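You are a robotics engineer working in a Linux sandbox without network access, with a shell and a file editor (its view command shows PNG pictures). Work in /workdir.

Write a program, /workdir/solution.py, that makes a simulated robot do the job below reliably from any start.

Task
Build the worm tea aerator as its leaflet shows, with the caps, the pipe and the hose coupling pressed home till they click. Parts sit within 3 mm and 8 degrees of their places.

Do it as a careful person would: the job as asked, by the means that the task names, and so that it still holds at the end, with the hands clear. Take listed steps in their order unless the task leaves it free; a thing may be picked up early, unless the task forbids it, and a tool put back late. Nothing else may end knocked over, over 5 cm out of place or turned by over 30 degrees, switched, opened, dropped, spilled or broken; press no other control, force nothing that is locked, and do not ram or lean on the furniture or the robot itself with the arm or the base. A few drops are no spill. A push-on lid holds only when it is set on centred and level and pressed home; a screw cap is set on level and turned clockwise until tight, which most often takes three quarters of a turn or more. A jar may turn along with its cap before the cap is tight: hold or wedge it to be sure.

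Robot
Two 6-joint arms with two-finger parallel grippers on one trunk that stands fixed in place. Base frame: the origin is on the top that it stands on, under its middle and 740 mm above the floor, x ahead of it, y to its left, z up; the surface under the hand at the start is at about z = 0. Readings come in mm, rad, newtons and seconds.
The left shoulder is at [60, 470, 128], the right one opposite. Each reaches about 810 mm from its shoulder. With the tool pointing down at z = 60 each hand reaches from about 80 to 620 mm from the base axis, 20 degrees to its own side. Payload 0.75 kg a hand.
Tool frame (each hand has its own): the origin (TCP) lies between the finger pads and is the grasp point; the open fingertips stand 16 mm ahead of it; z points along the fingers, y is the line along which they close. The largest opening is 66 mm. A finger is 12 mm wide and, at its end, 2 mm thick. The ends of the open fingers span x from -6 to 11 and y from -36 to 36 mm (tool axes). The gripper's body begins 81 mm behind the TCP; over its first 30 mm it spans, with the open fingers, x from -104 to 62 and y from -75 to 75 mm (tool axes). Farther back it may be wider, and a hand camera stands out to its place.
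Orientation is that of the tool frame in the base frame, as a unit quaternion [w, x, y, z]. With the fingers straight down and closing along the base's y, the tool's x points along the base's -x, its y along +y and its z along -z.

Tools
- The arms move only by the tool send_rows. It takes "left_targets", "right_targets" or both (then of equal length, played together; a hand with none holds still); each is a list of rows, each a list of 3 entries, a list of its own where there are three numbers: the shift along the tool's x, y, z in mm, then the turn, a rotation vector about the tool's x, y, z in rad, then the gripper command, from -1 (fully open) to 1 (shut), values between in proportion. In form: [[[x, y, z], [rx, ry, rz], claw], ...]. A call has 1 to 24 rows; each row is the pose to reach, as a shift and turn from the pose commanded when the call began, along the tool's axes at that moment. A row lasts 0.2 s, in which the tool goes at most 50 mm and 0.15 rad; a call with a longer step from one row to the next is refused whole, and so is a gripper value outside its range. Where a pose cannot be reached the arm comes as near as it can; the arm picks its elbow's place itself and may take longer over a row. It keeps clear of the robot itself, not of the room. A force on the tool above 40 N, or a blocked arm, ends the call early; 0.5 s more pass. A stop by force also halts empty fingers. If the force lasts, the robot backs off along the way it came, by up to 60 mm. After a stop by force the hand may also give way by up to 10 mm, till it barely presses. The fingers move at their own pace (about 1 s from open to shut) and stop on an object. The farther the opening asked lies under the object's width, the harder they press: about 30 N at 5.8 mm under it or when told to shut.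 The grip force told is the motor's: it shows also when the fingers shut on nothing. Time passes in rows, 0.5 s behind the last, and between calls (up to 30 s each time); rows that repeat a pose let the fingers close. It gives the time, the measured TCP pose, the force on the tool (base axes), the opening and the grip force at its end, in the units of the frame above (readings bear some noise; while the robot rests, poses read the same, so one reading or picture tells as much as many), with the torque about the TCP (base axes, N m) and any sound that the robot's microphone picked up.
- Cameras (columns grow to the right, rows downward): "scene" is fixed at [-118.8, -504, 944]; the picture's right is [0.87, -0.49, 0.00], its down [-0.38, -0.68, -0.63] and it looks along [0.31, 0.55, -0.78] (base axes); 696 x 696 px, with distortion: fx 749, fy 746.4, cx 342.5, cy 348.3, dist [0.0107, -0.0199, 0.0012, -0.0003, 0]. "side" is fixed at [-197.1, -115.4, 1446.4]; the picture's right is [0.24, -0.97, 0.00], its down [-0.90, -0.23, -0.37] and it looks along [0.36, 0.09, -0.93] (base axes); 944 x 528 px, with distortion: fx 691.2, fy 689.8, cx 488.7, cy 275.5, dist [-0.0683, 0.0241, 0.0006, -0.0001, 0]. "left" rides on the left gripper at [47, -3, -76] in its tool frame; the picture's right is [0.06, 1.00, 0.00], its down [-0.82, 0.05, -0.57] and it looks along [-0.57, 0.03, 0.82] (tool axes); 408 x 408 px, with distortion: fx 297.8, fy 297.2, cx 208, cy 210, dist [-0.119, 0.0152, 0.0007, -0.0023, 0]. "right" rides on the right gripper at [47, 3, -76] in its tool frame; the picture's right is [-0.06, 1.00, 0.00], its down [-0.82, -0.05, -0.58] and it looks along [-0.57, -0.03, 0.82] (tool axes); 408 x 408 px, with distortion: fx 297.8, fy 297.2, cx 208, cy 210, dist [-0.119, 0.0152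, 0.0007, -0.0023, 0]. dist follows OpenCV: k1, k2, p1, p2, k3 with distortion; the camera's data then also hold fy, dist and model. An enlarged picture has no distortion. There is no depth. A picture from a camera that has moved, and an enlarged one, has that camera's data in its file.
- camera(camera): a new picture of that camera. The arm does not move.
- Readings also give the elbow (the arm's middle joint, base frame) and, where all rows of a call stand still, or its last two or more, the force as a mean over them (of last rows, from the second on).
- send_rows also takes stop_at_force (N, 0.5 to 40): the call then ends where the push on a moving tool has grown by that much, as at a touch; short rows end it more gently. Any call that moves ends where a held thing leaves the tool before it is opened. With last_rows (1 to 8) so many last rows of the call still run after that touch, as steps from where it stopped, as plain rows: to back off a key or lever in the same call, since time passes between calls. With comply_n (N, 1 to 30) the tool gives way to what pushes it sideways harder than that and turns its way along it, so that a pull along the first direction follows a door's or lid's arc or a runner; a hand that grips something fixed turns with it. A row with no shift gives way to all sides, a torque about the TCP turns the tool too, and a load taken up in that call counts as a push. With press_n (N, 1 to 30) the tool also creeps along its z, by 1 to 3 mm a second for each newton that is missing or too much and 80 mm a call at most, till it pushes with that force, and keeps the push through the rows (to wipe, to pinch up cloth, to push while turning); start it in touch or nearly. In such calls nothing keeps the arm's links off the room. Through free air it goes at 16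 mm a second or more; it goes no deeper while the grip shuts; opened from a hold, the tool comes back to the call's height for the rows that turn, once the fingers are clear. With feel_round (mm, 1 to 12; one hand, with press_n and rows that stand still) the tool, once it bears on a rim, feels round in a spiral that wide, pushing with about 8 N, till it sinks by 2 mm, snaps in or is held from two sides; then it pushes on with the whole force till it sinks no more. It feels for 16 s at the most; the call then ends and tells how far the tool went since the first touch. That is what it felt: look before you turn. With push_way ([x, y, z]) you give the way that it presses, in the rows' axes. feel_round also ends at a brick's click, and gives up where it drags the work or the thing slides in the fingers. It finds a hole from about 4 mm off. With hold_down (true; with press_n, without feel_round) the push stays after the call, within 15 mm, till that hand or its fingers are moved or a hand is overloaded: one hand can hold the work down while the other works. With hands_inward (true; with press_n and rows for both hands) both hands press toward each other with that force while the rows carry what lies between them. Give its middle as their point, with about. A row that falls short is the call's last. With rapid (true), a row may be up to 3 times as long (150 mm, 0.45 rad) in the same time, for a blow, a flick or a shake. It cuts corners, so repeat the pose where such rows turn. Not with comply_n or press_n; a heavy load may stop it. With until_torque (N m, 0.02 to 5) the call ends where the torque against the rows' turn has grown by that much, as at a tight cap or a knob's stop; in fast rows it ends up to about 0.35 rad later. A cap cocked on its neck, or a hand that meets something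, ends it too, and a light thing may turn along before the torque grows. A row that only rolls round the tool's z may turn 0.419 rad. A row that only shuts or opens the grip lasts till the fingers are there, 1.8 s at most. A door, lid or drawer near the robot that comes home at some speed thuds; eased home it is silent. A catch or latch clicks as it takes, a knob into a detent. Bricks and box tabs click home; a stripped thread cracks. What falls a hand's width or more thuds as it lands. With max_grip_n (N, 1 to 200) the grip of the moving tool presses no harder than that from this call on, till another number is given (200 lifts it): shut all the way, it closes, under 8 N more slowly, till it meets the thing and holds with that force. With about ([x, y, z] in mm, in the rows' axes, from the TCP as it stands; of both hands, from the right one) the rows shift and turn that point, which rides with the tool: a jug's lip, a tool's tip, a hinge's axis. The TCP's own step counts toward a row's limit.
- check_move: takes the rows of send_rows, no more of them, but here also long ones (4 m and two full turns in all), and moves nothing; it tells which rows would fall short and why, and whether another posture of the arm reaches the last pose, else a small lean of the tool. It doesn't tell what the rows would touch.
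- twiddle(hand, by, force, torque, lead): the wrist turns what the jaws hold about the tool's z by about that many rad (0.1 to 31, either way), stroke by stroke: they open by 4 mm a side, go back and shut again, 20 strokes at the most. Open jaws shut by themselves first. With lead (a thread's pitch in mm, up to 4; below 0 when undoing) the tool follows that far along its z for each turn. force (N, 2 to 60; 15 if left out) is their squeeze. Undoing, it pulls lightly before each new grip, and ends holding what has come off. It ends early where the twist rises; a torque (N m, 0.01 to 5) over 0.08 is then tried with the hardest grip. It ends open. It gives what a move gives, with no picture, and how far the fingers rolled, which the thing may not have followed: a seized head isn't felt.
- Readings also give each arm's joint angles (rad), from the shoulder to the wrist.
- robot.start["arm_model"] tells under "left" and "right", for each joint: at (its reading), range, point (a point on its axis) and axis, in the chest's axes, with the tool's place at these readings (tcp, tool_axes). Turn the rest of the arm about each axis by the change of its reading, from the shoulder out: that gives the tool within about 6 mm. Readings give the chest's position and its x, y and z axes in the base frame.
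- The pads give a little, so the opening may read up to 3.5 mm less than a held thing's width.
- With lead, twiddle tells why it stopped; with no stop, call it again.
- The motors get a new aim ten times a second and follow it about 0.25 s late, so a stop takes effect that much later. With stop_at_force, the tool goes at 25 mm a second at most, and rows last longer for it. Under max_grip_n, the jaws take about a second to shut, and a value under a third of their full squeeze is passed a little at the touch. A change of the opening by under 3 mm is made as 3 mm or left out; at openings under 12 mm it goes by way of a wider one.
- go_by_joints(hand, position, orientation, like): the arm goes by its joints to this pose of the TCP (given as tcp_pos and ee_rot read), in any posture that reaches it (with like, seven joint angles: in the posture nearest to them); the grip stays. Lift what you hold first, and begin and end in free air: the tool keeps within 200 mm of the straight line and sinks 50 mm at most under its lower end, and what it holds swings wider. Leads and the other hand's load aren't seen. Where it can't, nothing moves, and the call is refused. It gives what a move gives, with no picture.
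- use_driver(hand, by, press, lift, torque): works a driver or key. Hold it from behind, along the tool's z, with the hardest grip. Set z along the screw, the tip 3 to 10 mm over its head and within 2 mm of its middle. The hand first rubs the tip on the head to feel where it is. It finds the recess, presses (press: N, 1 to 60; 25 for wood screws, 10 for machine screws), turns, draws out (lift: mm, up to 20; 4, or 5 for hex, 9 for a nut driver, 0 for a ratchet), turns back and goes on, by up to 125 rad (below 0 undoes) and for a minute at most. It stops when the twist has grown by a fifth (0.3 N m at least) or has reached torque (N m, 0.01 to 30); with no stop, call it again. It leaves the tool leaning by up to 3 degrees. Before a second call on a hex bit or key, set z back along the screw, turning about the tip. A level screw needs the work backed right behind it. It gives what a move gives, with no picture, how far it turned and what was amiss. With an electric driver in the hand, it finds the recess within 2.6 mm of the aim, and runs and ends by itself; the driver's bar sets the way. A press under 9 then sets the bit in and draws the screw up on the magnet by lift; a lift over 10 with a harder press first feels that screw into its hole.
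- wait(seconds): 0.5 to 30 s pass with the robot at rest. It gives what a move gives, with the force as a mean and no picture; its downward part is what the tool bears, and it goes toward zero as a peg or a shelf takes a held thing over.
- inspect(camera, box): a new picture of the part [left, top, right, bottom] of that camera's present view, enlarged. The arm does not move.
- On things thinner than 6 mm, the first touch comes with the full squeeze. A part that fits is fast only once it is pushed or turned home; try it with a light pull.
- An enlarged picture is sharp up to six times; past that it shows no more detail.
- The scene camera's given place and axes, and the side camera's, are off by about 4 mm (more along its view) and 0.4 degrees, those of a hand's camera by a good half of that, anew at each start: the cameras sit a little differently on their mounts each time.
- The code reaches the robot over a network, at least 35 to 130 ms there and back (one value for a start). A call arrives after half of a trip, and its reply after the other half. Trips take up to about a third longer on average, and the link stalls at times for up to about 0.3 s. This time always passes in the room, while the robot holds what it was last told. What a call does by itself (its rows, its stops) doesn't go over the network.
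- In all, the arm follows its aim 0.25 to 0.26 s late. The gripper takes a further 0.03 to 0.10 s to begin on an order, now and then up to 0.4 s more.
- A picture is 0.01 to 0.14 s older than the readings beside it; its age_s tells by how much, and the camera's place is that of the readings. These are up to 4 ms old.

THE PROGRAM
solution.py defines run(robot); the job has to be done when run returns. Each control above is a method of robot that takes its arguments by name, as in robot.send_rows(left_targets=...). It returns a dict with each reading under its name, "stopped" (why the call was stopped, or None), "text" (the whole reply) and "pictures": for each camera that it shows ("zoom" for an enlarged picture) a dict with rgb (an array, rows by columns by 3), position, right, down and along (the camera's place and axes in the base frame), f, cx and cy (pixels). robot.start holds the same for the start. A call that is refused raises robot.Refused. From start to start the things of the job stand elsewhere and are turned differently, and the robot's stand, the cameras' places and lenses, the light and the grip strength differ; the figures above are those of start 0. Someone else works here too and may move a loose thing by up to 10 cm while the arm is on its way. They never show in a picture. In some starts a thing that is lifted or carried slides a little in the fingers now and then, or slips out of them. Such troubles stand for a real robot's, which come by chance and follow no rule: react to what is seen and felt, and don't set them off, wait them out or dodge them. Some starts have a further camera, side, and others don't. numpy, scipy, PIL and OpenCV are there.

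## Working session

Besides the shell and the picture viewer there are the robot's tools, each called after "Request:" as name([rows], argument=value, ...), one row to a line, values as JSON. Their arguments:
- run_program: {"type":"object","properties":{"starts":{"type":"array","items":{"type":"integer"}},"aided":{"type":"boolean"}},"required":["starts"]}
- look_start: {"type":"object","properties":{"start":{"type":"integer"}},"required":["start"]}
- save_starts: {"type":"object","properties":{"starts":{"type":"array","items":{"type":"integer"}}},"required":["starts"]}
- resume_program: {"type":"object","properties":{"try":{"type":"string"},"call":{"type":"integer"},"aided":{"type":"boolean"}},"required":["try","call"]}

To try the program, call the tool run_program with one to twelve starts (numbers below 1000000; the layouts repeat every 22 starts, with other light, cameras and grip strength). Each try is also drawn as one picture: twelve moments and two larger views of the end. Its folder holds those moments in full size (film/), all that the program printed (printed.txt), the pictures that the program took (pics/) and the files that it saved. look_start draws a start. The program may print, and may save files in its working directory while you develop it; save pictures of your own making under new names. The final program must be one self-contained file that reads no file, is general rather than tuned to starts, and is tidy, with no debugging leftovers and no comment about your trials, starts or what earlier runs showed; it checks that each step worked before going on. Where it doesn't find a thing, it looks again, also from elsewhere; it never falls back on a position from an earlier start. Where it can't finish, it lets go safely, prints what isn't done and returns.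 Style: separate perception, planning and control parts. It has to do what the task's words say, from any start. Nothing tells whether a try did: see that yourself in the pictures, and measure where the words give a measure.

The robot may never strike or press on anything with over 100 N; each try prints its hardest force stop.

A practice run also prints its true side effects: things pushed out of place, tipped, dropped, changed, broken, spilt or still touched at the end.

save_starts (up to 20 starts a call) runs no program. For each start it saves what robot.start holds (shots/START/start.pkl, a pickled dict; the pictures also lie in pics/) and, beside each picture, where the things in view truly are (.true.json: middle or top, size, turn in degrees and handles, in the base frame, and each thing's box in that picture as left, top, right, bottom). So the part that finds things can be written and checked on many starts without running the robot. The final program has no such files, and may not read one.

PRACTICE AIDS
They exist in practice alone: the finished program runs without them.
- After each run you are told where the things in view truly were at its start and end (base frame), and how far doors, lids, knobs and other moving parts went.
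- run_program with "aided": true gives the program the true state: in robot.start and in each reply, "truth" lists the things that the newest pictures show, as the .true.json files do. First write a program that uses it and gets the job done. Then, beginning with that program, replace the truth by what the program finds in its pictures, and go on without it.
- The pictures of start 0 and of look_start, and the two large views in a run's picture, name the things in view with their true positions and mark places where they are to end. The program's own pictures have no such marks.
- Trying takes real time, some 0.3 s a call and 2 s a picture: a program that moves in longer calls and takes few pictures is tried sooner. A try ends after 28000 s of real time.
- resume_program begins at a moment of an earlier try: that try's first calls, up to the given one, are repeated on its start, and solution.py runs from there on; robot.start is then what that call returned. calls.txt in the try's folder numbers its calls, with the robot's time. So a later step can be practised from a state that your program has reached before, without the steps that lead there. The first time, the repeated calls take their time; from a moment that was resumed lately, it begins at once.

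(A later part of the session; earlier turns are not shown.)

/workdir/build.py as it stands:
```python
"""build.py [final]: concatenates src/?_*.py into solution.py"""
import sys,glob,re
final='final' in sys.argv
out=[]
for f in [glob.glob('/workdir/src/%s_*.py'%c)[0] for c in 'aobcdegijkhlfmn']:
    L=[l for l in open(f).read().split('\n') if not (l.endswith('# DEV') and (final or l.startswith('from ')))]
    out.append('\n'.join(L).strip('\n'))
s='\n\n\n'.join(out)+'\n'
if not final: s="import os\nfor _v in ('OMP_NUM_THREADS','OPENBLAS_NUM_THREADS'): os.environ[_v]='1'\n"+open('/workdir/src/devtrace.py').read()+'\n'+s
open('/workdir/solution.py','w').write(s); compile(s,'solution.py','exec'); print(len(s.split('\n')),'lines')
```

```bash
cd /workdir; cat > tmp/dev.json <<'E'
{"103":{"rake":["gasket","cap"]},"104":{"rake":["stone","collar"]},"105":{"rake":["lid","basket"]},"106":{"rake":["coupling","stone"]}}
E
python3 build.py; python3 -c "import ast;ast.parse(open('solution.py').read())"
```

```text
3087 lines
```

Request:
run_program(starts=[103,104,105,106,107,109,110,111,112,113,114,115])

```text
start 103: the program ran to its end; ended at 1156 s after 765 calls; force stops 0; side effects: none; picture: runs/040_start103/film.png
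truly, at the start (base frame, mm): rubber gasket middle [374.0, 62.0, 12.0], turned -171.0 degrees; air stone middle [311.0, 343.0, 14.0], turned 179.0 degrees; rubber gasket middle [450.0, 347.0, 6.0], turned 25.0 degrees; air stone middle [458.0, 272.0, 23.0], turned -132.0 degrees; rubber gasket middle [434.0, 202.0, 6.0], turned -67.0 degrees; air stone middle [450.0, 131.0, 14.0], turned -88.0 degrees; rubber gasket middle [288.0, 153.0, 15.0], turned 47.0 degrees; air stone middle [372.0, 354.0, 23.0], turned -30.0 degrees; spacer collar middle [273.0, -314.0, 20.0], turned -99.0 degrees; mesh basket middle [376.0, -342.0, 49.0], turned 43.0 degrees; basket lid middle [215.0, -411.0, 19.0], turned 74.0 degrees; stone cap middle [276.0, 74.0, 18.0], turned -60.0 degrees; stone cap middle [229.0, 42.0, 9.0], turned 118.0 degrees; stone cap middle [228.0, 195.0, 18.0], turned 44.0 degrees; stone cap middle [173.0, 123.0, 9.0], turned 69.0 degrees; air pipe middle [369.0, -441.0, 92.0], turned -79.0 degrees
truly, at the end (base frame, mm): rubber gasket middle [275.0, -140.0, 33.0], turned -168.0 degrees; air stone middle [375.0, -139.0, 62.0], turned -138.0 degrees; rubber gasket middle [275.0, -39.0, 33.0], turned -99.0 degrees; air stone middle [275.0, -140.0, 62.0], turned 94.0 degrees; rubber gasket middle [375.0, -40.0, 33.0], turned -104.0 degrees; air stone middle [275.0, -40.0, 62.0], turned -66.0 degrees; rubber gasket middle [375.0, -139.0, 33.0], turned 20.0 degrees; air stone middle [375.0, -40.0, 62.0], turned -108.0 degrees; spacer collar middle [324.0, -90.0, 56.0], turned -35.0 degrees; mesh basket middle [325.0, -91.0, 107.0], turned 122.0 degrees; basket lid middle [325.0, -90.0, 157.0], turned -25.0 degrees; stone cap middle [275.0, -40.0, 93.0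], turned 90.0 degrees; stone cap middle [375.0, -140.0, 93.0], turned 107.0 degrees; stone cap middle [275.0, -140.0, 93.0], turned 137.0 degrees; stone cap middle [375.0, -40.0, 93.0], turned -25.0 degrees; air pipe middle [325.0, -90.0, 110.0], turned -24.0 degrees
The aerator is built.

start 104: the program ran to its end; ended at 892 s after 522 calls; force stops 0; side effects: none; picture: runs/040_start104/film.png
truly, at the start (base frame, mm): rubber gasket middle [406.0, 440.0, 6.0], turned -18.0 degrees; air stone middle [395.0, 499.0, 23.0], turned -7.0 degrees; rubber gasket middle [356.0, 254.0, 15.0], turned -5.0 degrees; air stone middle [297.0, 391.0, 32.0], turned 101.0 degrees; rubber gasket middle [274.0, 215.0, 13.0], turned -165.0 degrees; air stone middle [282.0, 456.0, 32.0], turned 175.0 degrees; rubber gasket middle [408.0, 219.0, 6.0], turned 102.0 degrees; air stone middle [405.0, 326.0, 23.0], turned -9.0 degrees; spacer collar middle [176.0, -103.0, 20.0], turned -122.0 degrees; mesh basket middle [281.0, -92.0, 49.0], turned 49.0 degrees; basket lid middle [203.0, -184.0, 19.0], turned -92.0 degrees; stone cap middle [147.0, 279.0, 9.0], turned -69.0 degrees; stone cap middle [220.0, 328.0, 18.0], turned 144.0 degrees; stone cap middle [151.0, 212.0, 9.0], turned 173.0 degrees; stone cap middle [190.0, 452.0, 18.0], turned -97.0 degrees; air pipe middle [310.0, -258.0, 92.0], turned -92.0 degrees
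truly, at the end (base frame, mm): rubber gasket middle [225.0, 111.0, 33.0], turned -124.0 degrees; air stone middle [225.0, 111.0, 62.0], turned -93.0 degrees; rubber gasket middle [325.0, 110.0, 33.0], turned -39.0 degrees; air stone middle [225.0, 10.0, 62.0], turned 49.0 degrees; rubber gasket middle [325.0, 10.0, 33.0], turned -148.0 degrees; air stone middle [325.0, 110.0, 62.0], turned 124.0 degrees; rubber gasket middle [225.0, 10.0, 33.0], turned 66.0 degrees; air stone middle [325.0, 10.0, 62.0], turned -38.0 degrees; spacer collar middle [276.0, 60.0, 56.0], turned 98.0 degrees; mesh basket middle [275.0, 59.0, 107.0], turned 25.0 degrees; basket lid middle [275.0, 60.0, 157.0], turned -77.0 degrees; stone cap middle [225.0, 10.0, 93.0], turned -102.0 degrees; stone cap middle [325.0, 110.0, 93.0], turned 88.0 degrees; stone cap middle [325.0, 10.0, 93.0], turned -146.0 degrees; stone cap middle [225.0, 110.0, 93.0], turned -154.0 degrees; air pipe middle [275.0, 60.0, 110.0], turned -65.0 degrees
The aerator is built.

start 105: the program ran to its end; ended at 982 s after 548 calls; force stops 0; side effects: none; picture: runs/040_start105/film.png
truly, at the start (base frame, mm): rubber gasket middle [353.0, 173.0, 15.0], turned 3.0 degrees; air stone middle [461.0, 439.0, 23.0], turned 75.0 degrees; rubber gasket middle [397.0, 376.0, 15.0], turned 26.0 degrees; air stone middle [401.0, 199.0, 32.0], turned -107.0 degrees; rubber gasket middle [502.0, 263.0, 6.0], turned -144.0 degrees; air stone middle [397.0, 441.0, 23.0], turned -130.0 degrees; rubber gasket middle [503.0, 151.0, 6.0], turned -138.0 degrees; air stone middle [488.0, 383.0, 23.0], turned -36.0 degrees; spacer collar middle [418.0, -126.0, 11.0], turned -139.0 degrees; mesh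 basket middle [377.0, -306.0, 49.0], turned 167.0 degrees; basket lid middle [246.0, -318.0, 19.0], turned -107.0 degrees; stone cap middle [249.0, 343.0, 9.0], turned 23.0 degrees; stone cap middle [256.0, 147.0, 9.0], turned 112.0 degrees; stone cap middle [246.0, 413.0, 9.0], turned 124.0 degrees; stone cap middle [307.0, 151.0, 9.0], turned 127.0 degrees; air pipe middle [408.0, -365.0, 92.0], turned -84.0 degrees
truly, at the end (base frame, mm): rubber gasket middle [325.0, 60.0, 33.0], turned -84.0 degrees; air stone middle [326.0, -40.0, 62.0], turned 46.0 degrees; rubber gasket middle [426.0, 60.0, 33.0], turned -6.0 degrees; air stone middle [425.0, -39.0, 62.0], turned -167.0 degrees; rubber gasket middle [325.0, -39.0, 33.0], turned 179.0 degrees; air stone middle [326.0, 60.0, 62.0], turned 178.0 degrees; rubber gasket middle [425.0, -41.0, 33.0], turned -127.0 degrees; air stone middle [425.0, 60.0, 62.0], turned -73.0 degrees; spacer collar middle [375.0, 10.0, 56.0], turned -169.0 degrees; mesh basket middle [375.0, 9.0, 107.0], turned -126.0 degrees; basket lid middle [375.0, 10.0, 157.0], turned -179.0 degrees; stone cap middle [425.0, 60.0, 93.0], turned -7.0 degrees; stone cap middle [425.0, -40.0, 93.0], turned 105.0 degrees; stone cap middle [325.0, 60.0, 93.0], turned 113.0 degrees; stone cap middle [325.0, -40.0, 93.0], turned 147.0 degrees; air pipe middle [375.0, 10.0, 110.0], turned -47.0 degrees
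The aerator is built.

start 106: the program ran to its end; ended at 1174 s after 1080 calls; force stops 0; side effects: none; picture: runs/040_start106/film.png
truly, at the start (base frame, mm): rubber gasket middle [455.0, 327.0, 6.0], turned -91.0 degrees; air stone middle [394.0, 86.0, 14.0], turned -1.0 degrees; rubber gasket middle [455.0, 256.0, 6.0], turned 125.0 degrees; air stone middle [292.0, 291.0, 32.0], turned 7.0 degrees; rubber gasket middle [297.0, 401.0, 6.0], turned 91.0 degrees; air stone middle [283.0, 157.0, 32.0], turned -8.0 degrees; rubber gasket middle [396.0, 383.0, 6.0], turned 172.0 degrees; air stone middle [454.0, 100.0, 23.0], turned -150.0 degrees; spacer collar middle [201.0, -224.0, 20.0], turned 147.0 degrees; mesh basket middle [376.0, -326.0, 49.0], turned 73.0 degrees; basket lid middle [232.0, -345.0, 19.0], turned -98.0 degrees; stone cap middle [169.0, 209.0, 9.0], turned -151.0 degrees; stone cap middle [207.0, 147.0, 14.0], turned 2.0 degrees; stone cap middle [229.0, 393.0, 9.0], turned 28.0 degrees; stone cap middle [234.0, 91.0, 9.0], turned -139.0 degrees; air pipe middle [331.0, -430.0, 92.0], turned -98.0 degrees
truly, at the end (base frame, mm): rubber gasket middle [275.0, -90.0, 33.0], turned -111.0 degrees; air stone middle [375.0, 10.0, 62.0], turned -64.0 degrees; rubber gasket middle [375.0, -90.0, 33.0], turned 47.0 degrees; air stone middle [275.0, -90.0, 62.0], turned 6.0 degrees; rubber gasket middle [375.0, 10.0, 33.0], turned 51.0 degrees; air stone middle [275.0, 9.0, 62.0], turned -147.0 degrees; rubber gasket middle [275.0, 10.0, 33.0], turned 166.0 degrees; air stone middle [375.0, -91.0, 62.0], turned 134.0 degrees; spacer collar middle [325.0, -40.0, 56.0], turned -168.0 degrees; mesh basket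 middle [325.0, -41.0, 107.0], turned 152.0 degrees; basket lid middle [325.0, -41.0, 157.0], turned -77.0 degrees; stone cap middle [275.0, 10.0, 93.0], turned -23.0 degrees; stone cap middle [275.0, -90.0, 93.0], turned 115.0 degrees; stone cap middle [375.0, 10.0, 93.0], turned 25.0 degrees; stone cap middle [375.0, -90.0, 93.0], turned -176.0 degrees; air pipe middle [325.0, -40.0, 110.0], turned -48.0 degrees
The aerator is built.

start 107: the program ran to its end; ended at 1048 s after 583 calls; force stops 0; side effects: none; picture: runs/040_start107/film.png
truly, at the start (base frame, mm): rubber gasket middle [507.0, 445.0, 6.0], turned 21.0 degrees; air stone middle [454.0, 242.0, 32.0], turned -89.0 degrees; rubber gasket middle [365.0, 321.0, 15.0], turned -90.0 degrees; air stone middle [377.0, 440.0, 14.0], turned -2.0 degrees; rubber gasket middle [333.0, 263.0, 15.0], turned -21.0 degrees; air stone middle [512.0, 294.0, 14.0], turned -95.0 degrees; rubber gasket middle [482.0, 393.0, 6.0], turned -100.0 degrees; air stone middle [502.0, 196.0, 14.0], turned 92.0 degrees; spacer collar middle [293.0, -408.0, 11.0], turned -129.0 degrees; mesh basket middle [390.0, -241.0, 49.0], turned -116.0 degrees; basket lid middle [315.0, -155.0, 19.0], turned 16.0 degrees; stone cap middle [327.0, 365.0, 18.0], turned -173.0 degrees; stone cap middle [251.0, 358.0, 9.0], turned 133.0 degrees; stone cap middle [249.0, 230.0, 9.0], turned -78.0 degrees; stone cap middle [263.0, 141.0, 9.0], turned -32.0 degrees; air pipe middle [419.0, -337.0, 92.0], turned -88.0 degrees
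truly, at the end (base frame, mm): rubber gasket middle [424.0, -40.0, 33.0], turned -75.0 degrees; air stone middle [425.0, -40.0, 62.0], turned -70.0 degrees; rubber gasket middle [325.0, 60.0, 33.0], turned -124.0 degrees; air stone middle [324.0, -39.0, 62.0], turned 178.0 degrees; rubber gasket middle [425.0, 59.0, 33.0], turned -33.0 degrees; air stone middle [325.0, 60.0, 62.0], turned 143.0 degrees; rubber gasket middle [325.0, -39.0, 33.0], turned 178.0 degrees; air stone middle [425.0, 60.0, 62.0], turned 124.0 degrees; spacer collar middle [375.0, 9.0, 56.0], turned -14.0 degrees; mesh basket middle [374.0, 10.0, 107.0], turned -139.0 degrees; basket lid middle [374.0, 11.0, 157.0], turned 28.0 degrees; stone cap middle [325.0, -40.0, 93.0], turned 145.0 degrees; stone cap middle [425.0, 60.0, 93.0], turned 100.0 degrees; stone cap middle [325.0, 60.0, 93.0], turned -98.0 degrees; stone cap middle [425.0, -40.0, 93.0], turned -40.0 degrees; air pipe middle [375.0, 10.0, 110.0], turned -51.0 degrees
The aerator is built.

start 109: the program ran to its end; ended at 871 s after 585 calls; force stops 0; side effects: none; picture: runs/040_start109/film.png
truly, at the start (base frame, mm): rubber gasket middle [322.0, 228.0, 15.0], turned 115.0 degrees; air stone middle [291.0, 145.0, 23.0], turned 171.0 degrees; rubber gasket middle [454.0, 164.0, 6.0], turned -86.0 degrees; air stone middle [380.0, 321.0, 32.0], turned -90.0 degrees; rubber gasket middle [456.0, 372.0, 6.0], turned 26.0 degrees; air stone middle [455.0, 443.0, 23.0], turned -85.0 degrees; rubber gasket middle [345.0, 452.0, 6.0], turned 11.0 degrees; air stone middle [455.0, 299.0, 23.0], turned -67.0 degrees; spacer collar middle [199.0, -359.0, 11.0], turned -134.0 degrees; mesh basket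 middle [440.0, -257.0, 46.0], turned 78.0 degrees; basket lid middle [243.0, -257.0, 19.0], turned -119.0 degrees; stone cap middle [200.0, 340.0, 9.0], turned -54.0 degrees; stone cap middle [241.0, 441.0, 9.0], turned -165.0 degrees; stone cap middle [198.0, 202.0, 9.0], turned -56.0 degrees; stone cap middle [256.0, 301.0, 18.0], turned -36.0 degrees; air pipe middle [380.0, -349.0, 92.0], turned -92.0 degrees
truly, at the end (base frame, mm): rubber gasket middle [375.0, 59.0, 33.0], turned 120.0 degrees; air stone middle [275.0, 60.0, 62.0], turned 163.0 degrees; rubber gasket middle [375.0, -40.0, 33.0], turned -106.0 degrees; air stone middle [275.0, -40.0, 62.0], turned -133.0 degrees; rubber gasket middle [275.0, -41.0, 33.0], turned -25.0 degrees; air stone middle [375.0, 60.0, 62.0], turned -149.0 degrees; rubber gasket middle [275.0, 60.0, 33.0], turned -47.0 degrees; air stone middle [375.0, -40.0, 62.0], turned -87.0 degrees; spacer collar middle [325.0, 11.0, 56.0], turned 129.0 degrees; mesh basket middle [324.0, 10.0, 107.0], turned 126.0 degrees; basket lid middle [325.0, 9.0, 157.0], turned -64.0 degrees; stone cap middle [375.0, 60.0, 93.0], turned -93.0 degrees; stone cap middle [275.0, 60.0, 93.0], turned 112.0 degrees; stone cap middle [375.0, -40.0, 93.0], turned -96.0 degrees; stone cap middle [275.0, -40.0, 93.0], turned -62.0 degrees; air pipe middle [325.0, 10.0, 110.0], turned -53.0 degrees
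The aerator is built.

start 110: the program ran to its end; ended at 1079 s after 692 calls; force stops 1, the hardest at 44 N; side effects: none; picture: runs/040_start110/film.png
truly, at the start (base frame, mm): rubber gasket middle [288.0, 501.0, 6.0], turned -148.0 degrees; air stone middle [408.0, 496.0, 23.0], turned 101.0 degrees; rubber gasket middle [448.0, 339.0, 6.0], turned 68.0 degrees; air stone middle [357.0, 367.0, 32.0], turned -16.0 degrees; rubber gasket middle [444.0, 432.0, 6.0], turned 148.0 degrees; air stone middle [355.0, 490.0, 23.0], turned -20.0 degrees; rubber gasket middle [352.0, 243.0, 15.0], turned -11.0 degrees; air stone middle [285.0, 373.0, 32.0], turned -68.0 degrees; spacer collar middle [434.0, -76.0, 11.0], turned 46.0 degrees; mesh basket middle [328.0, -175.0, 49.0], turned -157.0 degrees; basket lid middle [205.0, -207.0, 18.0], turned -79.0 degrees; stone cap middle [201.0, 436.0, 9.0], turned -139.0 degrees; stone cap middle [196.0, 386.0, 9.0], turned -156.0 degrees; stone cap middle [202.0, 271.0, 9.0], turned 20.0 degrees; stone cap middle [226.0, 317.0, 18.0], turned 77.0 degrees; air pipe middle [368.0, -271.0, 92.0], turned -90.0 degrees
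truly, at the end (base frame, mm): rubber gasket middle [275.0, 110.0, 33.0], turned 144.0 degrees; air stone middle [275.0, 109.0, 62.0], turned 24.0 degrees; rubber gasket middle [275.0, 10.0, 33.0], turned 21.0 degrees; air stone middle [375.0, 10.0, 62.0], turned -52.0 degrees; rubber gasket middle [375.0, 110.0, 33.0], turned 88.0 degrees; air stone middle [275.0, 9.0, 62.0], turned -88.0 degrees; rubber gasket middle [375.0, 9.0, 33.0], turned -29.0 degrees; air stone middle [375.0, 110.0, 62.0], turned -95.0 degrees; spacer collar middle [325.0, 61.0, 56.0], turned 92.0 degrees; mesh basket middle [325.0, 61.0, 107.0], turned -96.0 degrees; basket lid middle [325.0, 61.0, 157.0], turned 163.0 degrees; stone cap middle [275.0, 110.0, 93.0], turned -34.0 degrees; stone cap middle [375.0, 110.0, 93.0], turned 142.0 degrees; stone cap middle [275.0, 10.0, 93.0], turned -64.0 degrees; stone cap middle [375.0, 10.0, 93.0], turned 65.0 degrees; air pipe middle [325.0, 60.0, 110.0], turned -60.0 degrees
The aerator is built.

start 111: the program ran to its end; ended at 982 s after 530 calls; force stops 0; side effects: none; picture: runs/040_start111/film.png
truly, at the start (base frame, mm): rubber gasket middle [406.0, 415.0, 13.0], turned 168.0 degrees; air stone middle [508.0, 397.0, 14.0], turned -94.0 degrees; rubber gasket middle [374.0, 280.0, 15.0], turned 176.0 degrees; air stone middle [469.0, 147.0, 23.0], turned -15.0 degrees; rubber gasket middle [496.0, 309.0, 6.0], turned 22.0 degrees; air stone middle [430.0, 259.0, 32.0], turned -90.0 degrees; rubber gasket middle [365.0, 197.0, 15.0], turned -90.0 degrees; air stone middle [418.0, 358.0, 32.0], turned 153.0 degrees; spacer collar middle [420.0, -404.0, 16.0], turned 65.0 degrees; mesh basket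 middle [429.0, -159.0, 49.0], turned -86.0 degrees; basket lid middle [252.0, -236.0, 17.0], turned -104.0 degrees; stone cap middle [311.0, 141.0, 9.0], turned 164.0 degrees; stone cap middle [292.0, 273.0, 18.0], turned 2.0 degrees; stone cap middle [289.0, 435.0, 9.0], turned 49.0 degrees; stone cap middle [254.0, 140.0, 9.0], turned 83.0 degrees; air pipe middle [400.0, -343.0, 92.0], turned -102.0 degrees
truly, at the end (base frame, mm): rubber gasket middle [425.0, -41.0, 33.0], turned 20.0 degrees; air stone middle [325.0, 59.0, 62.0], turned 35.0 degrees; rubber gasket middle [325.0, 60.0, 33.0], turned -165.0 degrees; air stone middle [425.0, -41.0, 62.0], turned -2.0 degrees; rubber gasket middle [325.0, -40.0, 33.0], turned -6.0 degrees; air stone middle [325.0, -40.0, 62.0], turned -108.0 degrees; rubber gasket middle [426.0, 60.0, 33.0], turned -95.0 degrees; air stone middle [425.0, 60.0, 62.0], turned 167.0 degrees; spacer collar middle [375.0, 10.0, 56.0], turned -139.0 degrees; mesh basket middle [375.0, 10.0, 107.0], turned -24.0 degrees; basket lid middle [375.0, 10.0, 157.0], turned 160.0 degrees; stone cap middle [325.0, -40.0, 93.0], turned -176.0 degrees; stone cap middle [425.0, 60.0, 93.0], turned -6.0 degrees; stone cap middle [325.0, 60.0, 93.0], turned 0.0 degrees; stone cap middle [425.0, -40.0, 93.0], turned 74.0 degrees; air pipe middle [375.0, 10.0, 110.0], turned -65.0 degrees
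The aerator is built.

start 112: the program ran to its end; ended at 1027 s after 636 calls; force stops 0; side effects: none; picture: runs/040_start112/film.png
truly, at the start (base frame, mm): rubber gasket middle [454.0, 200.0, 6.0], turned 165.0 degrees; air stone middle [322.0, 315.0, 32.0], turned 117.0 degrees; rubber gasket middle [322.0, 397.0, 6.0], turned 145.0 degrees; air stone middle [350.0, 239.0, 32.0], turned -4.0 degrees; rubber gasket middle [321.0, 185.0, 15.0], turned 4.0 degrees; air stone middle [432.0, 379.0, 23.0], turned 29.0 degrees; rubber gasket middle [437.0, 112.0, 6.0], turned -24.0 degrees; air stone middle [403.0, 227.0, 32.0], turned -84.0 degrees; spacer collar middle [281.0, -287.0, 20.0], turned 21.0 degrees; mesh basket middle [346.0, -205.0, 49.0], turned -167.0 degrees; basket lid middle [209.0, -333.0, 16.0], turned 158.0 degrees; stone cap middle [274.0, 312.0, 18.0], turned -172.0 degrees; stone cap middle [225.0, 255.0, 18.0], turned 163.0 degrees; stone cap middle [269.0, 393.0, 9.0], turned -160.0 degrees; stone cap middle [171.0, 145.0, 9.0], turned -85.0 degrees; air pipe middle [382.0, -390.0, 92.0], turned -91.0 degrees
truly, at the end (base frame, mm): rubber gasket middle [275.0, -90.0, 33.0], turned 115.0 degrees; air stone middle [375.0, 11.0, 62.0], turned 86.0 degrees; rubber gasket middle [375.0, 11.0, 33.0], turned 106.0 degrees; air stone middle [275.0, -89.0, 62.0], turned -4.0 degrees; rubber gasket middle [275.0, 11.0, 33.0], turned 32.0 degrees; air stone middle [275.0, 11.0, 62.0], turned 173.0 degrees; rubber gasket middle [375.0, -91.0, 33.0], turned -72.0 degrees; air stone middle [375.0, -90.0, 62.0], turned -17.0 degrees; spacer collar middle [325.0, -40.0, 56.0], turned -14.0 degrees; mesh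 basket middle [325.0, -40.0, 107.0], turned -107.0 degrees; basket lid middle [325.0, -40.0, 157.0], turned 153.0 degrees; stone cap middle [275.0, -90.0, 93.0], turned -161.0 degrees; stone cap middle [375.0, -90.0, 93.0], turned 109.0 degrees; stone cap middle [375.0, 10.0, 93.0], turned 164.0 degrees; stone cap middle [275.0, 10.0, 93.0], turned -97.0 degrees; air pipe middle [325.0, -40.0, 110.0], turned -46.0 degrees
The aerator is built.

start 113: the program ran to its end; ended at 1016 s after 666 calls; force stops 0; side effects: none; picture: runs/040_start113/film.png
truly, at the start (base frame, mm): rubber gasket middle [369.0, 358.0, 15.0], turned 17.0 degrees; air stone middle [326.0, 436.0, 23.0], turned 172.0 degrees; rubber gasket middle [340.0, 294.0, 15.0], turned -136.0 degrees; air stone middle [434.0, 237.0, 23.0], turned -128.0 degrees; rubber gasket middle [424.0, 428.0, 6.0], turned 163.0 degrees; air stone middle [450.0, 301.0, 23.0], turned -101.0 degrees; rubber gasket middle [427.0, 149.0, 6.0], turned -47.0 degrees; air stone middle [323.0, 142.0, 15.0], turned 174.0 degrees; spacer collar middle [272.0, -168.0, 17.0], turned 154.0 degrees; mesh basket middle [376.0, -262.0, 49.0], turned 171.0 degrees; basket lid middle [215.0, -333.0, 16.0], turned 60.0 degrees; stone cap middle [211.0, 424.0, 9.0], turned 97.0 degrees; stone cap middle [203.0, 144.0, 9.0], turned 179.0 degrees; stone cap middle [296.0, 141.0, 9.0], turned -28.0 degrees; stone cap middle [197.0, 348.0, 9.0], turned -144.0 degrees; air pipe middle [405.0, -335.0, 92.0], turned -70.0 degrees
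truly, at the end (base frame, mm): rubber gasket middle [376.0, 60.0, 33.0], turned 45.0 degrees; air stone middle [375.0, 61.0, 62.0], turned 127.0 degrees; rubber gasket middle [275.0, -40.0, 33.0], turned -172.0 degrees; air stone middle [376.0, -40.0, 62.0], turned -169.0 degrees; rubber gasket middle [375.0, -40.0, 33.0], turned 67.0 degrees; air stone middle [275.0, -40.0, 62.0], turned -143.0 degrees; rubber gasket middle [275.0, 60.0, 33.0], turned -78.0 degrees; air stone middle [276.0, 60.0, 62.0], turned 43.0 degrees; spacer collar middle [326.0, 11.0, 56.0], turned 114.0 degrees; mesh basket middle [325.0, 11.0, 107.0], turned 155.0 degrees; basket lid middle [325.0, 10.0, 157.0], turned -48.0 degrees; stone cap middle [375.0, 61.0, 93.0], turned -74.0 degrees; stone cap middle [375.0, -39.0, 93.0], turned 156.0 degrees; stone cap middle [275.0, 60.0, 93.0], turned 99.0 degrees; stone cap middle [275.0, -40.0, 93.0], turned -51.0 degrees; air pipe middle [325.0, 10.0, 110.0], turned -30.0 degrees
The aerator is built.

start 114: the program ran to its end; ended at 883 s after 523 calls; force stops 0; side effects: none; picture: runs/040_start114/film.png
truly, at the start (base frame, mm): rubber gasket middle [393.0, 440.0, 6.0], turned 49.0 degrees; air stone middle [309.0, 439.0, 23.0], turned -33.0 degrees; rubber gasket middle [344.0, 301.0, 15.0], turned -172.0 degrees; air stone middle [407.0, 299.0, 23.0], turned -71.0 degrees; rubber gasket middle [326.0, 164.0, 13.0], turned 138.0 degrees; air stone middle [397.0, 145.0, 23.0], turned 102.0 degrees; rubber gasket middle [268.0, 361.0, 15.0], turned 131.0 degrees; air stone middle [343.0, 235.0, 32.0], turned -131.0 degrees; spacer collar middle [268.0, -330.0, 20.0], turned 42.0 degrees; mesh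 basket middle [352.0, -198.0, 49.0], turned -87.0 degrees; basket lid middle [154.0, -276.0, 16.0], turned 35.0 degrees; stone cap middle [155.0, 301.0, 13.0], turned 179.0 degrees; stone cap middle [145.0, 205.0, 9.0], turned -179.0 degrees; stone cap middle [209.0, 229.0, 18.0], turned -13.0 degrees; stone cap middle [216.0, 341.0, 18.0], turned -41.0 degrees; air pipe middle [317.0, -358.0, 92.0], turned -99.0 degrees
truly, at the end (base frame, mm): rubber gasket middle [325.0, 60.0, 33.0], turned -17.0 degrees; air stone middle [225.0, 60.0, 62.0], turned -94.0 degrees; rubber gasket middle [225.0, -40.0, 33.0], turned 147.0 degrees; air stone middle [325.0, 60.0, 62.0], turned -102.0 degrees; rubber gasket middle [325.0, -41.0, 33.0], turned 146.0 degrees; air stone middle [325.0, -40.0, 62.0], turned 83.0 degrees; rubber gasket middle [225.0, 60.0, 33.0], turned 105.0 degrees; air stone middle [225.0, -40.0, 62.0], turned -164.0 degrees; spacer collar middle [276.0, 11.0, 56.0], turned 117.0 degrees; mesh basket middle [275.0, 11.0, 107.0], turned -18.0 degrees; basket lid middle [275.0, 10.0, 157.0], turned -41.0 degrees; stone cap middle [225.0, 60.0, 93.0], turned -115.0 degrees; stone cap middle [225.0, -40.0, 93.0], turned 166.0 degrees; stone cap middle [325.0, -40.0, 93.0], turned 28.0 degrees; stone cap middle [325.0, 60.0, 93.0], turned 3.0 degrees; air pipe middle [275.0, 10.0, 110.0], turned -57.0 degrees
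The aerator is built.

start 115: the program ran to its end; ended at 893 s after 562 calls; force stops 0; side effects: none; picture: runs/040_start115/film.png
truly, at the start (base frame, mm): rubber gasket middle [356.0, 328.0, 15.0], turned 44.0 degrees; air stone middle [446.0, 318.0, 23.0], turned 87.0 degrees; rubber gasket middle [342.0, 266.0, 15.0], turned -123.0 degrees; air stone middle [426.0, 392.0, 23.0], turned 52.0 degrees; rubber gasket middle [438.0, 172.0, 6.0], turned 9.0 degrees; air stone middle [408.0, 241.0, 32.0], turned 60.0 degrees; rubber gasket middle [304.0, 387.0, 6.0], turned 9.0 degrees; air stone middle [349.0, 153.0, 32.0], turned 28.0 degrees; spacer collar middle [412.0, -462.0, 16.0], turned -7.0 degrees; mesh basket middle [443.0, -293.0, 40.0], turned -169.0 degrees; basket lid middle [201.0, -202.0, 15.0], turned 1.0 degrees; stone cap middle [216.0, 392.0, 9.0], turned 108.0 degrees; stone cap middle [197.0, 252.0, 9.0], turned 33.0 degrees; stone cap middle [266.0, 312.0, 18.0], turned 16.0 degrees; stone cap middle [424.0, 86.0, 9.0], turned -11.0 degrees; air pipe middle [369.0, -413.0, 92.0], turned -87.0 degrees
truly, at the end (base frame, mm): rubber gasket middle [275.0, 10.0, 33.0], turned 25.0 degrees; air stone middle [275.0, 11.0, 62.0], turned 42.0 degrees; rubber gasket middle [375.0, -91.0, 33.0], turned 167.0 degrees; air stone middle [375.0, 10.0, 62.0], turned 8.0 degrees; rubber gasket middle [275.0, -89.0, 33.0], turned -67.0 degrees; air stone middle [375.0, -90.0, 62.0], turned 76.0 degrees; rubber gasket middle [375.0, 10.0, 33.0], turned -13.0 degrees; air stone middle [274.0, -89.0, 62.0], turned 2.0 degrees; spacer collar middle [325.0, -39.0, 56.0], turned 74.0 degrees; mesh basket middle [325.0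, -40.0, 107.0], turned -87.0 degrees; basket lid middle [325.0, -40.0, 157.0], turned -17.0 degrees; stone cap middle [275.0, 10.0, 93.0], turned -171.0 degrees; stone cap middle [375.0, 10.0, 93.0], turned 5.0 degrees; stone cap middle [275.0, -90.0, 93.0], turned 31.0 degrees; stone cap middle [375.0, -90.0, 93.0], turned -55.0 degrees; air pipe middle [325.0, -40.0, 110.0], turned -39.0 degrees
The aerator is built.
```

```bash
cd /workdir; for s in 103 104 105 106 107 109 110 111 112 113 114 115; do echo "== $s snaps $(grep -c 'heard: snap' runs/040_start$s/trace.txt) pops $(grep -c 'pop' runs/040_start$s/trace.txt)"; grep -E "TROUBLE|FAULT|rake|CRASH|NO PLAN|END|thud|stopped" runs/040_start$s/trace.txt | cut -c1-220; done
```

```text
== 103 snaps 6 pops 0
  93.9 c60 v24 FAULT rake
 115.5 c63 v25    rake [259.45 167.35  28.02] z [ 0.45  0.38 -0.81] x [-0.62 -0.52 -0.59] stroke [ 42.43 -42.43   0.  ] cost 7.40
 132.8 c68 v25    raked [ 39.39 -39.3    3.55] force [ 3.  11.6 -1. ]
 135.0 c69 v25 TROUBLE Missing the gasket is not where it was
 535.6 c276 v74 FAULT rake
 545.9 c279 v75    rake [270.53 101.56  29.26] z [ 0.4   0.06 -0.91] x [-0.9  -0.13 -0.41] stroke [  0. -30.   0.] cost 5.55
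 564.1 c285 v75    raked [ -1.27 -29.92  -1.48] force [ 4.  13.6 -1. ]
 566.4 c286 v75 TROUBLE Missing the cap is not where it was
1156.1 c556 v130 END cpu 57 real 1816
== 104 snaps 6 pops 0
 266.5 c151 v50 FAULT rake
 270.3 c153 v51 TROUBLE Missing the stone is not where it was
 661.6 c370 v101 FAULT rake
 665.8 c372 v102    rake [203.03 -91.82  37.7 ] z [ 0.  0. -1.] x [-0.29 -0.96 -0.  ] stroke [-57.96 -15.53   0.  ] cost 3.10
 677.0 c376 v102    raked [-57.2  -15.78   0.66] force [ 0.1 -0.4 -2.6]
 679.2 c377 v102 TROUBLE Missing the collar is not where it was
 891.7 c484 v128 END cpu 53 real 1498
== 105 snaps 6 pops 0
 769.2 c422 v107 FAULT rake
 773.3 c424 v108    rake [ 448.52 -345.     29.7 ] z [ 0.  0. -1.] x [-0.89 -0.45 -0.  ] stroke [-25.98  15.     0.  ] cost 4.03
 788.7 c430 v108    raked [-24.9   14.25   1.15] force [ 1.1 -0.6 -3. ]
 791.2 c431 v108 TROUBLE Missing the basket is not where it was
 852.3 c462 v115 FAULT rake
 856.5 c464 v116    rake [ 291.76 -329.53   29.7 ] z [ 0.  0. -1.] x [-0.78 -0.62 -0.  ] stroke [-57.96  15.53   0.  ] cost 3.97
 871.4 c469 v116    raked [-56.72  15.81   0.41] force [ 1.  -1.4  0.1]
 874.4 c470 v116 TROUBLE Missing the lid is not where it was
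 981.6 c526 v129 END cpu 41 real 1554
== 106 snaps 6 pops 0
 266.9 c150 v51 FAULT rake
 277.1 c153 v52    rake [256.49 188.91  28.02] z [ 0.45  0.38 -0.81] x [-0.62 -0.52 -0.59] stroke [ 30.   -51.96   0.  ] cost 7.12
 299.7 c160 v52    raked [ 27.59 -50.64   0.93] force [ 1.4  6.4 -1.7]
 301.8 c161 v52 TROUBLE Missing the stone is not where it was
 336.8 c177 v55    [right send_rows] stopped in row 5 (right hand): the held thing left the tool; the commanded pose is now the measured one
 336.8 c177 v55 TROUBLE Slip stopped in row 5 (right hand): the held thing left the tool; the commanded pose is now the measured one
 495.6 c262 v75 take stone [359.87  66.26  15.17] [-0.92  0.4   0.  ] NO PLAN staging
 509.2 c264 v76 take stone [359.84  66.46  15.04] [ 0.92 -0.39  0.  ] NO PLAN staging
 523.0 c266 v77 take stone [359.73  66.35  15.69] [ 0.92 -0.39  0.  ] NO PLAN staging
 536.2 c268 v78    rake [311.31  67.51  20.82] z [ 0.02 -0.21 -0.98] x [-0.11  0.97 -0.21] stroke [60.  0.  0.] cost 4.31
 548.6 c272 v78    raked [58.51 -2.6   1.03] force [ 1.2 -2.4  1.2]
 550.8 c273 v78 TROUBLE Missing the stone is not where it was
1021.8 c510 v131 FAULT rake
1031.8 c513 v132    rake [ 202.06 -440.61   37.26] z [-0.34  0.23 -0.91] x [ 0.76 -0.51 -0.41] stroke [ 0. 60.  0.] cost 6.26
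1060.9 c520 v132    raked [-0.93 59.67  0.17] force [-1.6 -1.8 -0.3]
1063.8 c521 v132 TROUBLE Missing the coupling is not where it was
1174.0 c569 v141 END cpu 77 real 1868
== 107 snaps 6 pops 0
1047.7 c550 v130 END cpu 42 real 1686
== 109 snaps 6 pops 0
 871.0 c480 v124 END cpu 37 real 1450
== 110 snaps 6 pops 0
 288.0 c160 v51 TROUBLE Trouble the stone has moved
 604.0 c325 v99    [left send_rows] stopped in row 10 (left hand): the force on the tool passed its limit at 44 N (the readings are from after the stop); the commanded pose is now the measured one
 604.0 c325 v99 TROUBLE Bump stopped in row 10 (left hand): the force on the tool passed its limit at 44 N (the readings are from after the stop); the commanded pose is now the measured one
1078.8 c550 v146 END cpu 60 real 1762
== 111 snaps 6 pops 0
 437.9 c245 v70    [left send_rows] stopped in row 10 (left hand): the held thing left the tool; the commanded pose is now the measured one
 437.9 c245 v70 TROUBLE Slip stopped in row 10 (left hand): the held thing left the tool; the commanded pose is now the measured one
 981.9 c530 v129 END cpu 40 real 1626
== 112 snaps 6 pops 0
 383.4 c210 v65    [left send_rows] stopped in row 7 (left hand): the held thing left the tool; the commanded pose is now the measured one
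 383.4 c210 v65 TROUBLE Slip stopped in row 7 (left hand): the held thing left the tool; the commanded pose is now the measured one
 876.7 c459 v119 TROUBLE Missing the lid is not where it was
1027.3 c535 v134 END cpu 54 real 1657
== 113 snaps 6 pops 0
 125.5 c70 v29 TROUBLE Trouble the gasket has moved
 263.4 c139 v48 TROUBLE Missing the gasket is not where it was
1016.1 c498 v132 END cpu 56 real 1596
== 114 snaps 6 pops 0
 882.8 c479 v123 END cpu 45 real 1436
== 115 snaps 6 pops 0
 202.3 c110 v40 TROUBLE Trouble the gasket has moved
 892.7 c470 v131 END cpu 43 real 1458
```

```bash
cd /workdir; awk '$1>560 && $1<700' runs/040_start110/trace.txt | cut -c1-230; cat lg.py | head -40
```

```text
 562.1 c303 v94    seating lean 10.10 drop 0.00 q [-0.97  0.62  1.08 -0.    1.26  0.  ] cost 0.57
 567.1 c305 v95    held 0.79 98 [ 0.03  0.04  0.41 -0.12  0.72  0.02]
 567.1 c305 v95    base 0.64 197 [ 0.63 -0.39 -0.08 -0.41 -0.22 -0.  ]
 567.1 c305 v95    over seat [ 0.09 -0.04 22.79]
 569.9 c307 v96    held 0.78 98 [ 0.15 -0.02 -0.18  0.04  0.37 -0.01]
 569.9 c307 v96    base 0.61 189 [-0.3   0.07  0.15 -0.49 -0.2  -0.01]
 569.9 c307 v96    over seat [-0.29  0.13  7.69]
 575.5 c310 v96    settled [0.35 0.08 2.33]
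 577.7 c311 v96    sunk [ 0.12 -0.38 -6.6 ] force [ 4.4 -7.7  3.2] sight [ 0.35 -0.45 -0.82]
 580.7 c313 v96    press 8 [ 0.36 -0.19  1.3 ] [-0.09 -0.05  0.  ] force [ 2.3 -3.7  6.6]
 581.9 c314 v96    [left send_rows] heard: snap
 581.9 c314 v96    press 14 [ 0.05 -0.04  0.22] [ 0.06 -0.    0.01] force [ 2.5 -3.2 13.5]
 584.2 c315 v96    down 0.00 [ 0.11 -0.01  0.3 ] force [ 4.2 -5.8  5.4]
 589.7 c319 v97    base 0.64 429 [-0.21  0.61  1.06  0.07 -0.01  0.22]
 589.7 c319 v97    check 0.79 0.87 65 [-0.14 -0.12 -0.01 -0.01 -0.32 -0.  ]
 589.7 c319 v97 done cap True -0.01
 589.7 c319 v97 take cap [198.28 272.52   8.86] [-0.01  0.    1.  ] left lean 10.00 cost 0.74 
 598.8 c323 v99    follow 0.77 0.86 0.77 108 [ 0.28 -0.17  0.14]
 598.8 c323 v99    near look [ 0.28 -0.17  0.4 ] 0.00 lean 10.00
 604.0 c325 v99    [left send_rows] stopped in row 10 (left hand): the force on the tool passed its limit at 44 N (the readings are from after the stop); the commanded pose is now the measured one
 604.0 c325 v99 TROUBLE Bump stopped in row 10 (left hand): the force on the tool passed its limit at 44 N (the readings are from after the stop); the commanded pose is now the measured one
 611.5 c329 v100    check_move every row is in reach
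 611.5 c329 v100    check_move every row is in reach
 611.5 c329 v100    check_move every row is in reach
 611.5 c329 v100    check_move left hand would fall short: row 10, 11, 12 (row 10: the arm would meet the robot's body; short by 9.0 mm and 0
 611.5 c329 v100    check_move left hand would fall short: row 11 (row 11: the arm would meet the robot's body; short by 23.0 mm and 0.0 rad;
 611.5 c329 v100    check_move every row is in reach
 611.5 c329 v100    check_move left hand would fall short: row 11 (row 11: the arm would meet the robot's body; short by 31.0 mm and 0.0 rad;
 611.5 c329 v100    check_move left hand would fall short: row 11 (row 11: the arm would meet the robot's body; short by 29.0 mm and 0.0 rad;
 611.5 c329 v100    check_move left hand would fall short: row 10, 11, 12 (row 10: the arm would meet the robot's body; short by 4.0 mm and 0
 611.5 c329 v100    check_move every row is in reach
 611.5 c329 v100    check_move every row is in reach
 611.5 c329 v100    check_move left hand would fall short: row 11 (row 11: the arm would meet the robot's body; short by 39.0 mm and 0.0 rad;
 611.5 c329 v100    check_move left hand would fall short: row 11 (row 11: the arm would meet the robot's body; short by 39.0 mm and 0.0 rad;
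 611.5 c329 v100    check_move left hand would fall short: row 11 (row 11: the arm would meet the robot's body; short by 5.0 mm and 0.0 rad; 
 611.5 c329 v100    check_move left hand would fall short: row 11 (row 11: the arm would meet the robot's body; short by 4.0 mm and 0.0 rad; 
 611.5 c329 v100    check_move left hand would fall short: row 11 (row 11: the arm would meet the robot's body; short by 24.0 mm and 0.0 rad;
 611.5 c329 v100    check_move left hand would fall short: row 11 (row 11: the arm would meet the robot's body; short by 28.0 mm and 0.0 rad;
 611.5 c329 v100    check_move left hand would fall short: row 9, 10, 11, 12 (row 9: joint 6 at its end (1 is at the shoulder); short by 3.0 
 611.5 c329 v100    check_move every row is in reach
 611.5 c329 v100    check_move every row is in reach
 611.5 c329 v100    check_move left hand would fall short: row 11 (row 11: the arm would meet the robot's body; short by 26.0 mm and 0.0 rad;
 611.5 c329 v100    check_move left hand would fall short: row 11 (row 11: the arm would meet the robot's body; short by 29.0 mm and 0.0 rad;
 611.5 c329 v100    check_move left hand would fall short: row 10, 11, 12 (row 10: the arm would meet the robot's body; short by 24.0 mm and 
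 611.5 c329 v100    check_move every row is in reach
 611.5 c329 v100    check_move every row is in reach
 611.5 c329 v100    check_move left hand would fall short: row 9, 10, 11, 12 (row 9: joint 6 at its end (1 is at the shoulder); short by 3.0 
 611.5 c329 v100    check_move every row is in reach
 611.5 c329 v100    check_move left hand would fall short: row 11 (row 11: the arm would meet the robot's body; short by 30.0 mm and 0.0 rad;
 611.5 c329 v100    check_move left hand would fall short: row 11 (row 11: the arm would meet the robot's body; short by 5.0 mm and 0.0 rad; 
 611.5 c329 v100 take cap [198.01 272.13   8.9 ] [-0. -0.  1.] left lean 10.00 cost 0.86 
 625.9 c333 v102    follow 0.82 0.88 0.82 108 [-0.   -0.03  0.49]
 625.9 c333 v102    near look [-0.   -0.03  0.55] 0.00 lean 10.00
 631.1 c335 v102    grasp miss [ 0.44 -0.14  0.41]
 631.1 c335 v102    grasp miss [ 0.44 -0.14  0.41]
 632.3 c336 v102    gap 23.00 squeeze 30.70
 635.7 c337 v102    seating lean 10.03 drop 0.00 q [-1.13  0.44  1.38  0.    1.14 -0.  ] cost 0.47
 642.0 c340 v103    held 0.82 101 [ 0.04  0.05 -0.02 -0.09  0.09  0.01]
 642.0 c340 v103    base 0.70 369 [-0.75 -0.46  1.1  -0.16 -0.18 -0.14]
 642.0 c340 v103    over seat [ 0.89  0.69 20.8 ]
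 644.5 c342 v104    held 0.84 101 [ 0.1  -0.02 -0.12  0.07  0.31 -0.01]
 644.5 c342 v104    base 0.71 338 [-0.37  0.14  0.99 -0.04 -0.18 -0.07]
 644.5 c342 v104    over seat [0.88 0.71 6.42]
 648.2 c344 v104    settled [0.66 0.04 3.87]
 650.6 c345 v104    sunk [ 0.26 -0.12 -6.07] force [-2.2  6.7 -2.8] sight [ 0.27 -0.48 -0.83]
 653.6 c347 v104    press 8 [ 0.33 -0.27  0.75] [-0.01 -0.02 -0.02] force [-1.8  6.1  5.8]
 654.8 c348 v104    [left send_rows] heard: snap
 654.8 c348 v104    press 14 [ 0.22  0.09 -0.32] [ 0.16  0.02 -0.11] force [-3.  6. 11.]
 657.0 c349 v104    down 0.00 [ 0.32  0.09 -0.22] force [ 0.9 -0.4  2.8]
 662.1 c353 v105    base 0.60 346 [ 0.25  0.14  1.2   0.17 -0.19  0.04]
 662.1 c353 v105    check 0.82 0.90 69 [ 0.07  0.17  0.04  0.03 -0.21  0.  ]
 662.1 c353 v105 done cap True 0.04
 662.1 c353 v105    check_move every row is in reach
 662.1 c353 v105    check_move every row is in reach
 662.1 c353 v105    check_move every row is in reach
 662.1 c353 v105    check_move left hand would fall short: row 11 (row 11: the arm would meet the robot's body; short by 9.0 mm and 0.0 rad; 
 662.1 c353 v105    check_move every row is in reach
 662.1 c353 v105    check_move every row is in reach
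 662.1 c353 v105    check_move every row is in reach
 662.1 c353 v105    check_move every row is in reach
 662.1 c353 v105    check_move left hand would fall short: row 11 (row 11: the arm would meet the robot's body; short by 20.0 mm and 0.0 rad;
 662.1 c353 v105    check_move every row is in reach
 662.1 c353 v105    check_move every row is in reach
 662.1 c353 v105    check_move every row is in reach
 662.1 c353 v105    check_move every row is in reach
 662.1 c353 v105    check_move every row is in reach
 662.1 c353 v105    check_move every row is in reach
 662.1 c353 v105    check_move every row is in reach
 662.1 c353 v105    check_move left hand would fall short: row 11 (row 11: the arm would meet the robot's body; short by 8.0 mm and 0.0 rad; 
 662.1 c353 v105    check_move every row is in reach
 662.1 c353 v105    check_move left hand would fall short: row 9, 10, 11, 12 (row 9: joint 6 at its end (1 is at the shoulder); short by 4.0 
 662.1 c353 v105    check_move every row is in reach
 662.1 c353 v105    check_move every row is in reach
 662.1 c353 v105    check_move every row is in reach
 662.1 c353 v105    check_move every row is in reach
 662.1 c353 v105    check_move every row is in reach
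 662.1 c353 v105    check_move every row is in reach
 662.1 c353 v105    check_move every row is in reach
 662.1 c353 v105    check_move every row is in reach
 662.1 c353 v105    check_move left hand would fall short: row 11 (row 11: the arm would meet the robot's body; short by 13.0 mm and 0.0 rad;
 662.1 c353 v105    check_move every row is in reach
 662.1 c353 v105    check_move every row is in reach
 662.1 c353 v105    check_move every row is in reach
 662.1 c353 v105    check_move every row is in reach
 662.1 c353 v105    check_move every row is in reach
 662.1 c353 v105    check_move every row is in reach
 662.1 c353 v105    check_move every row is in reach
 662.1 c353 v105    check_move every row is in reach
 662.1 c353 v105 take cap [189.32 387.01   8.81] [-0. -0.  1.] left lean 30.00 cost 1.75 
 673.8 c356 v106    check_move left hand would fall short: row 7, 8, 9, 10, 11, 12 (row 7: joint 6 at its end (1 is at the shoulder); short b
 673.8 c356 v106    check_move left hand would fall short: row 7, 8, 9, 10, 11, 12 (row 7: joint 6 at its end (1 is at the shoulder); short b
 673.8 c356 v106    check_move every row is in reach
 682.3 c359 v107    follow 0.95 0.93 0.95 65 [ 0.1  -0.47 -0.51]
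 682.3 c359 v107    near look [ 0.1  -0.47  0.37] 0.00 lean -12.00
 687.7 c361 v107    grasp miss [ 1.23 -0.35  0.67]
 687.7 c361 v107    grasp miss [ 1.23 -0.35  0.67]
 688.7 c362 v107    gap 22.80 squeeze 29.30
 692.2 c363 v107    seating lean -12.06 drop 0.00 q [-0.85  0.62  1.08 -0.    1.65  0.  ] cost 1.08
 697.2 c365 v108    held 0.82 107 [ 0.24  0.11  0.01 -0.06  0.36 -0.01]
 697.2 c365 v108    base 0.66 234 [ 0.14 -0.55 -0.18  0.05  0.26  0.06]
 697.2 c365 v108    over seat [-0.66  0.49 25.03]
 699.4 c367 v109    held 0.84 106 [ 0.12  0.03 -0.2  -0.1   0.   -0.02]
 699.4 c367 v109    base 0.68 213 [ 0.05 -0.15 -0.15 -0.01  0.21  0.22]
 699.4 c367 v109    over seat [ 0.2  -0.85  7.05]
"""lg.py run v1 v2 ... : overlays of logged fits"""
from meas import *
import n_job as J
from n_job import *
KN={st[0].kind.name:st[0].kind for st in STEPS}
class Run:
    def __init__(s,name):
        s.dir=glob.glob('/workdir/runs/'+name)[0]; s.L=pickle.load(open(s.dir+'/log.pkl','rb'))
        s.files=[f for f in sorted(glob.glob(s.dir+'/pics/*.png'),key=lambda f:int(os.path.basename(f).split('_')[0])) if not os.path.basename(f).startswith('000_')]
    def view(s,i):
        e=s.L['views'][i]; v=View(dict(e['pic'],rgb=np.array(Image.open(s.files[i]).convert('RGB'))),e['bench'])
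        v.frame,v.tool,v.gap,v.marks,v.truth,v.read_q,v.side=e['frame'],e['tool'],e['gap'],e['marks'],e['truth'],e['read_q'],e['side']
        cover_fingers(v,v.tool,v.gap); return v
    def shape(s,m):
        if m[0]=='base':
            return Shape(*m[4]) if isinstance(m[4],list) else base_shape([])
        return KN[m[0].replace('held ','')].shape
    def overlay(s,i,up=1):
        v=s.view(i); im=cv2.resize(v.rgb,None,fx=up,fy=up,interpolation=cv2.INTER_CUBIC)
        for m in v.marks: draw(v,s.shape(m),m[1],im,up)
        return im,'%d '%i+' '.join('%s %.2f'%(m[0][:4],m[2]) for m in v.marks)[:50]
if __name__=='__main__':
    R=None; out=[]
    for a in sys.argv[1:]:
        if 'start' in a: R=Run(a)
        elif a[0]=='r': out.append((R.view(int(a[1:])).rgb,a))
        else: out.append(R.overlay(int(a)))
    mont([o[0] for o in out],'tmp/m.png',min(len(out),4),408 if len(out)<5 else 360,[o[1] for o in out])
```

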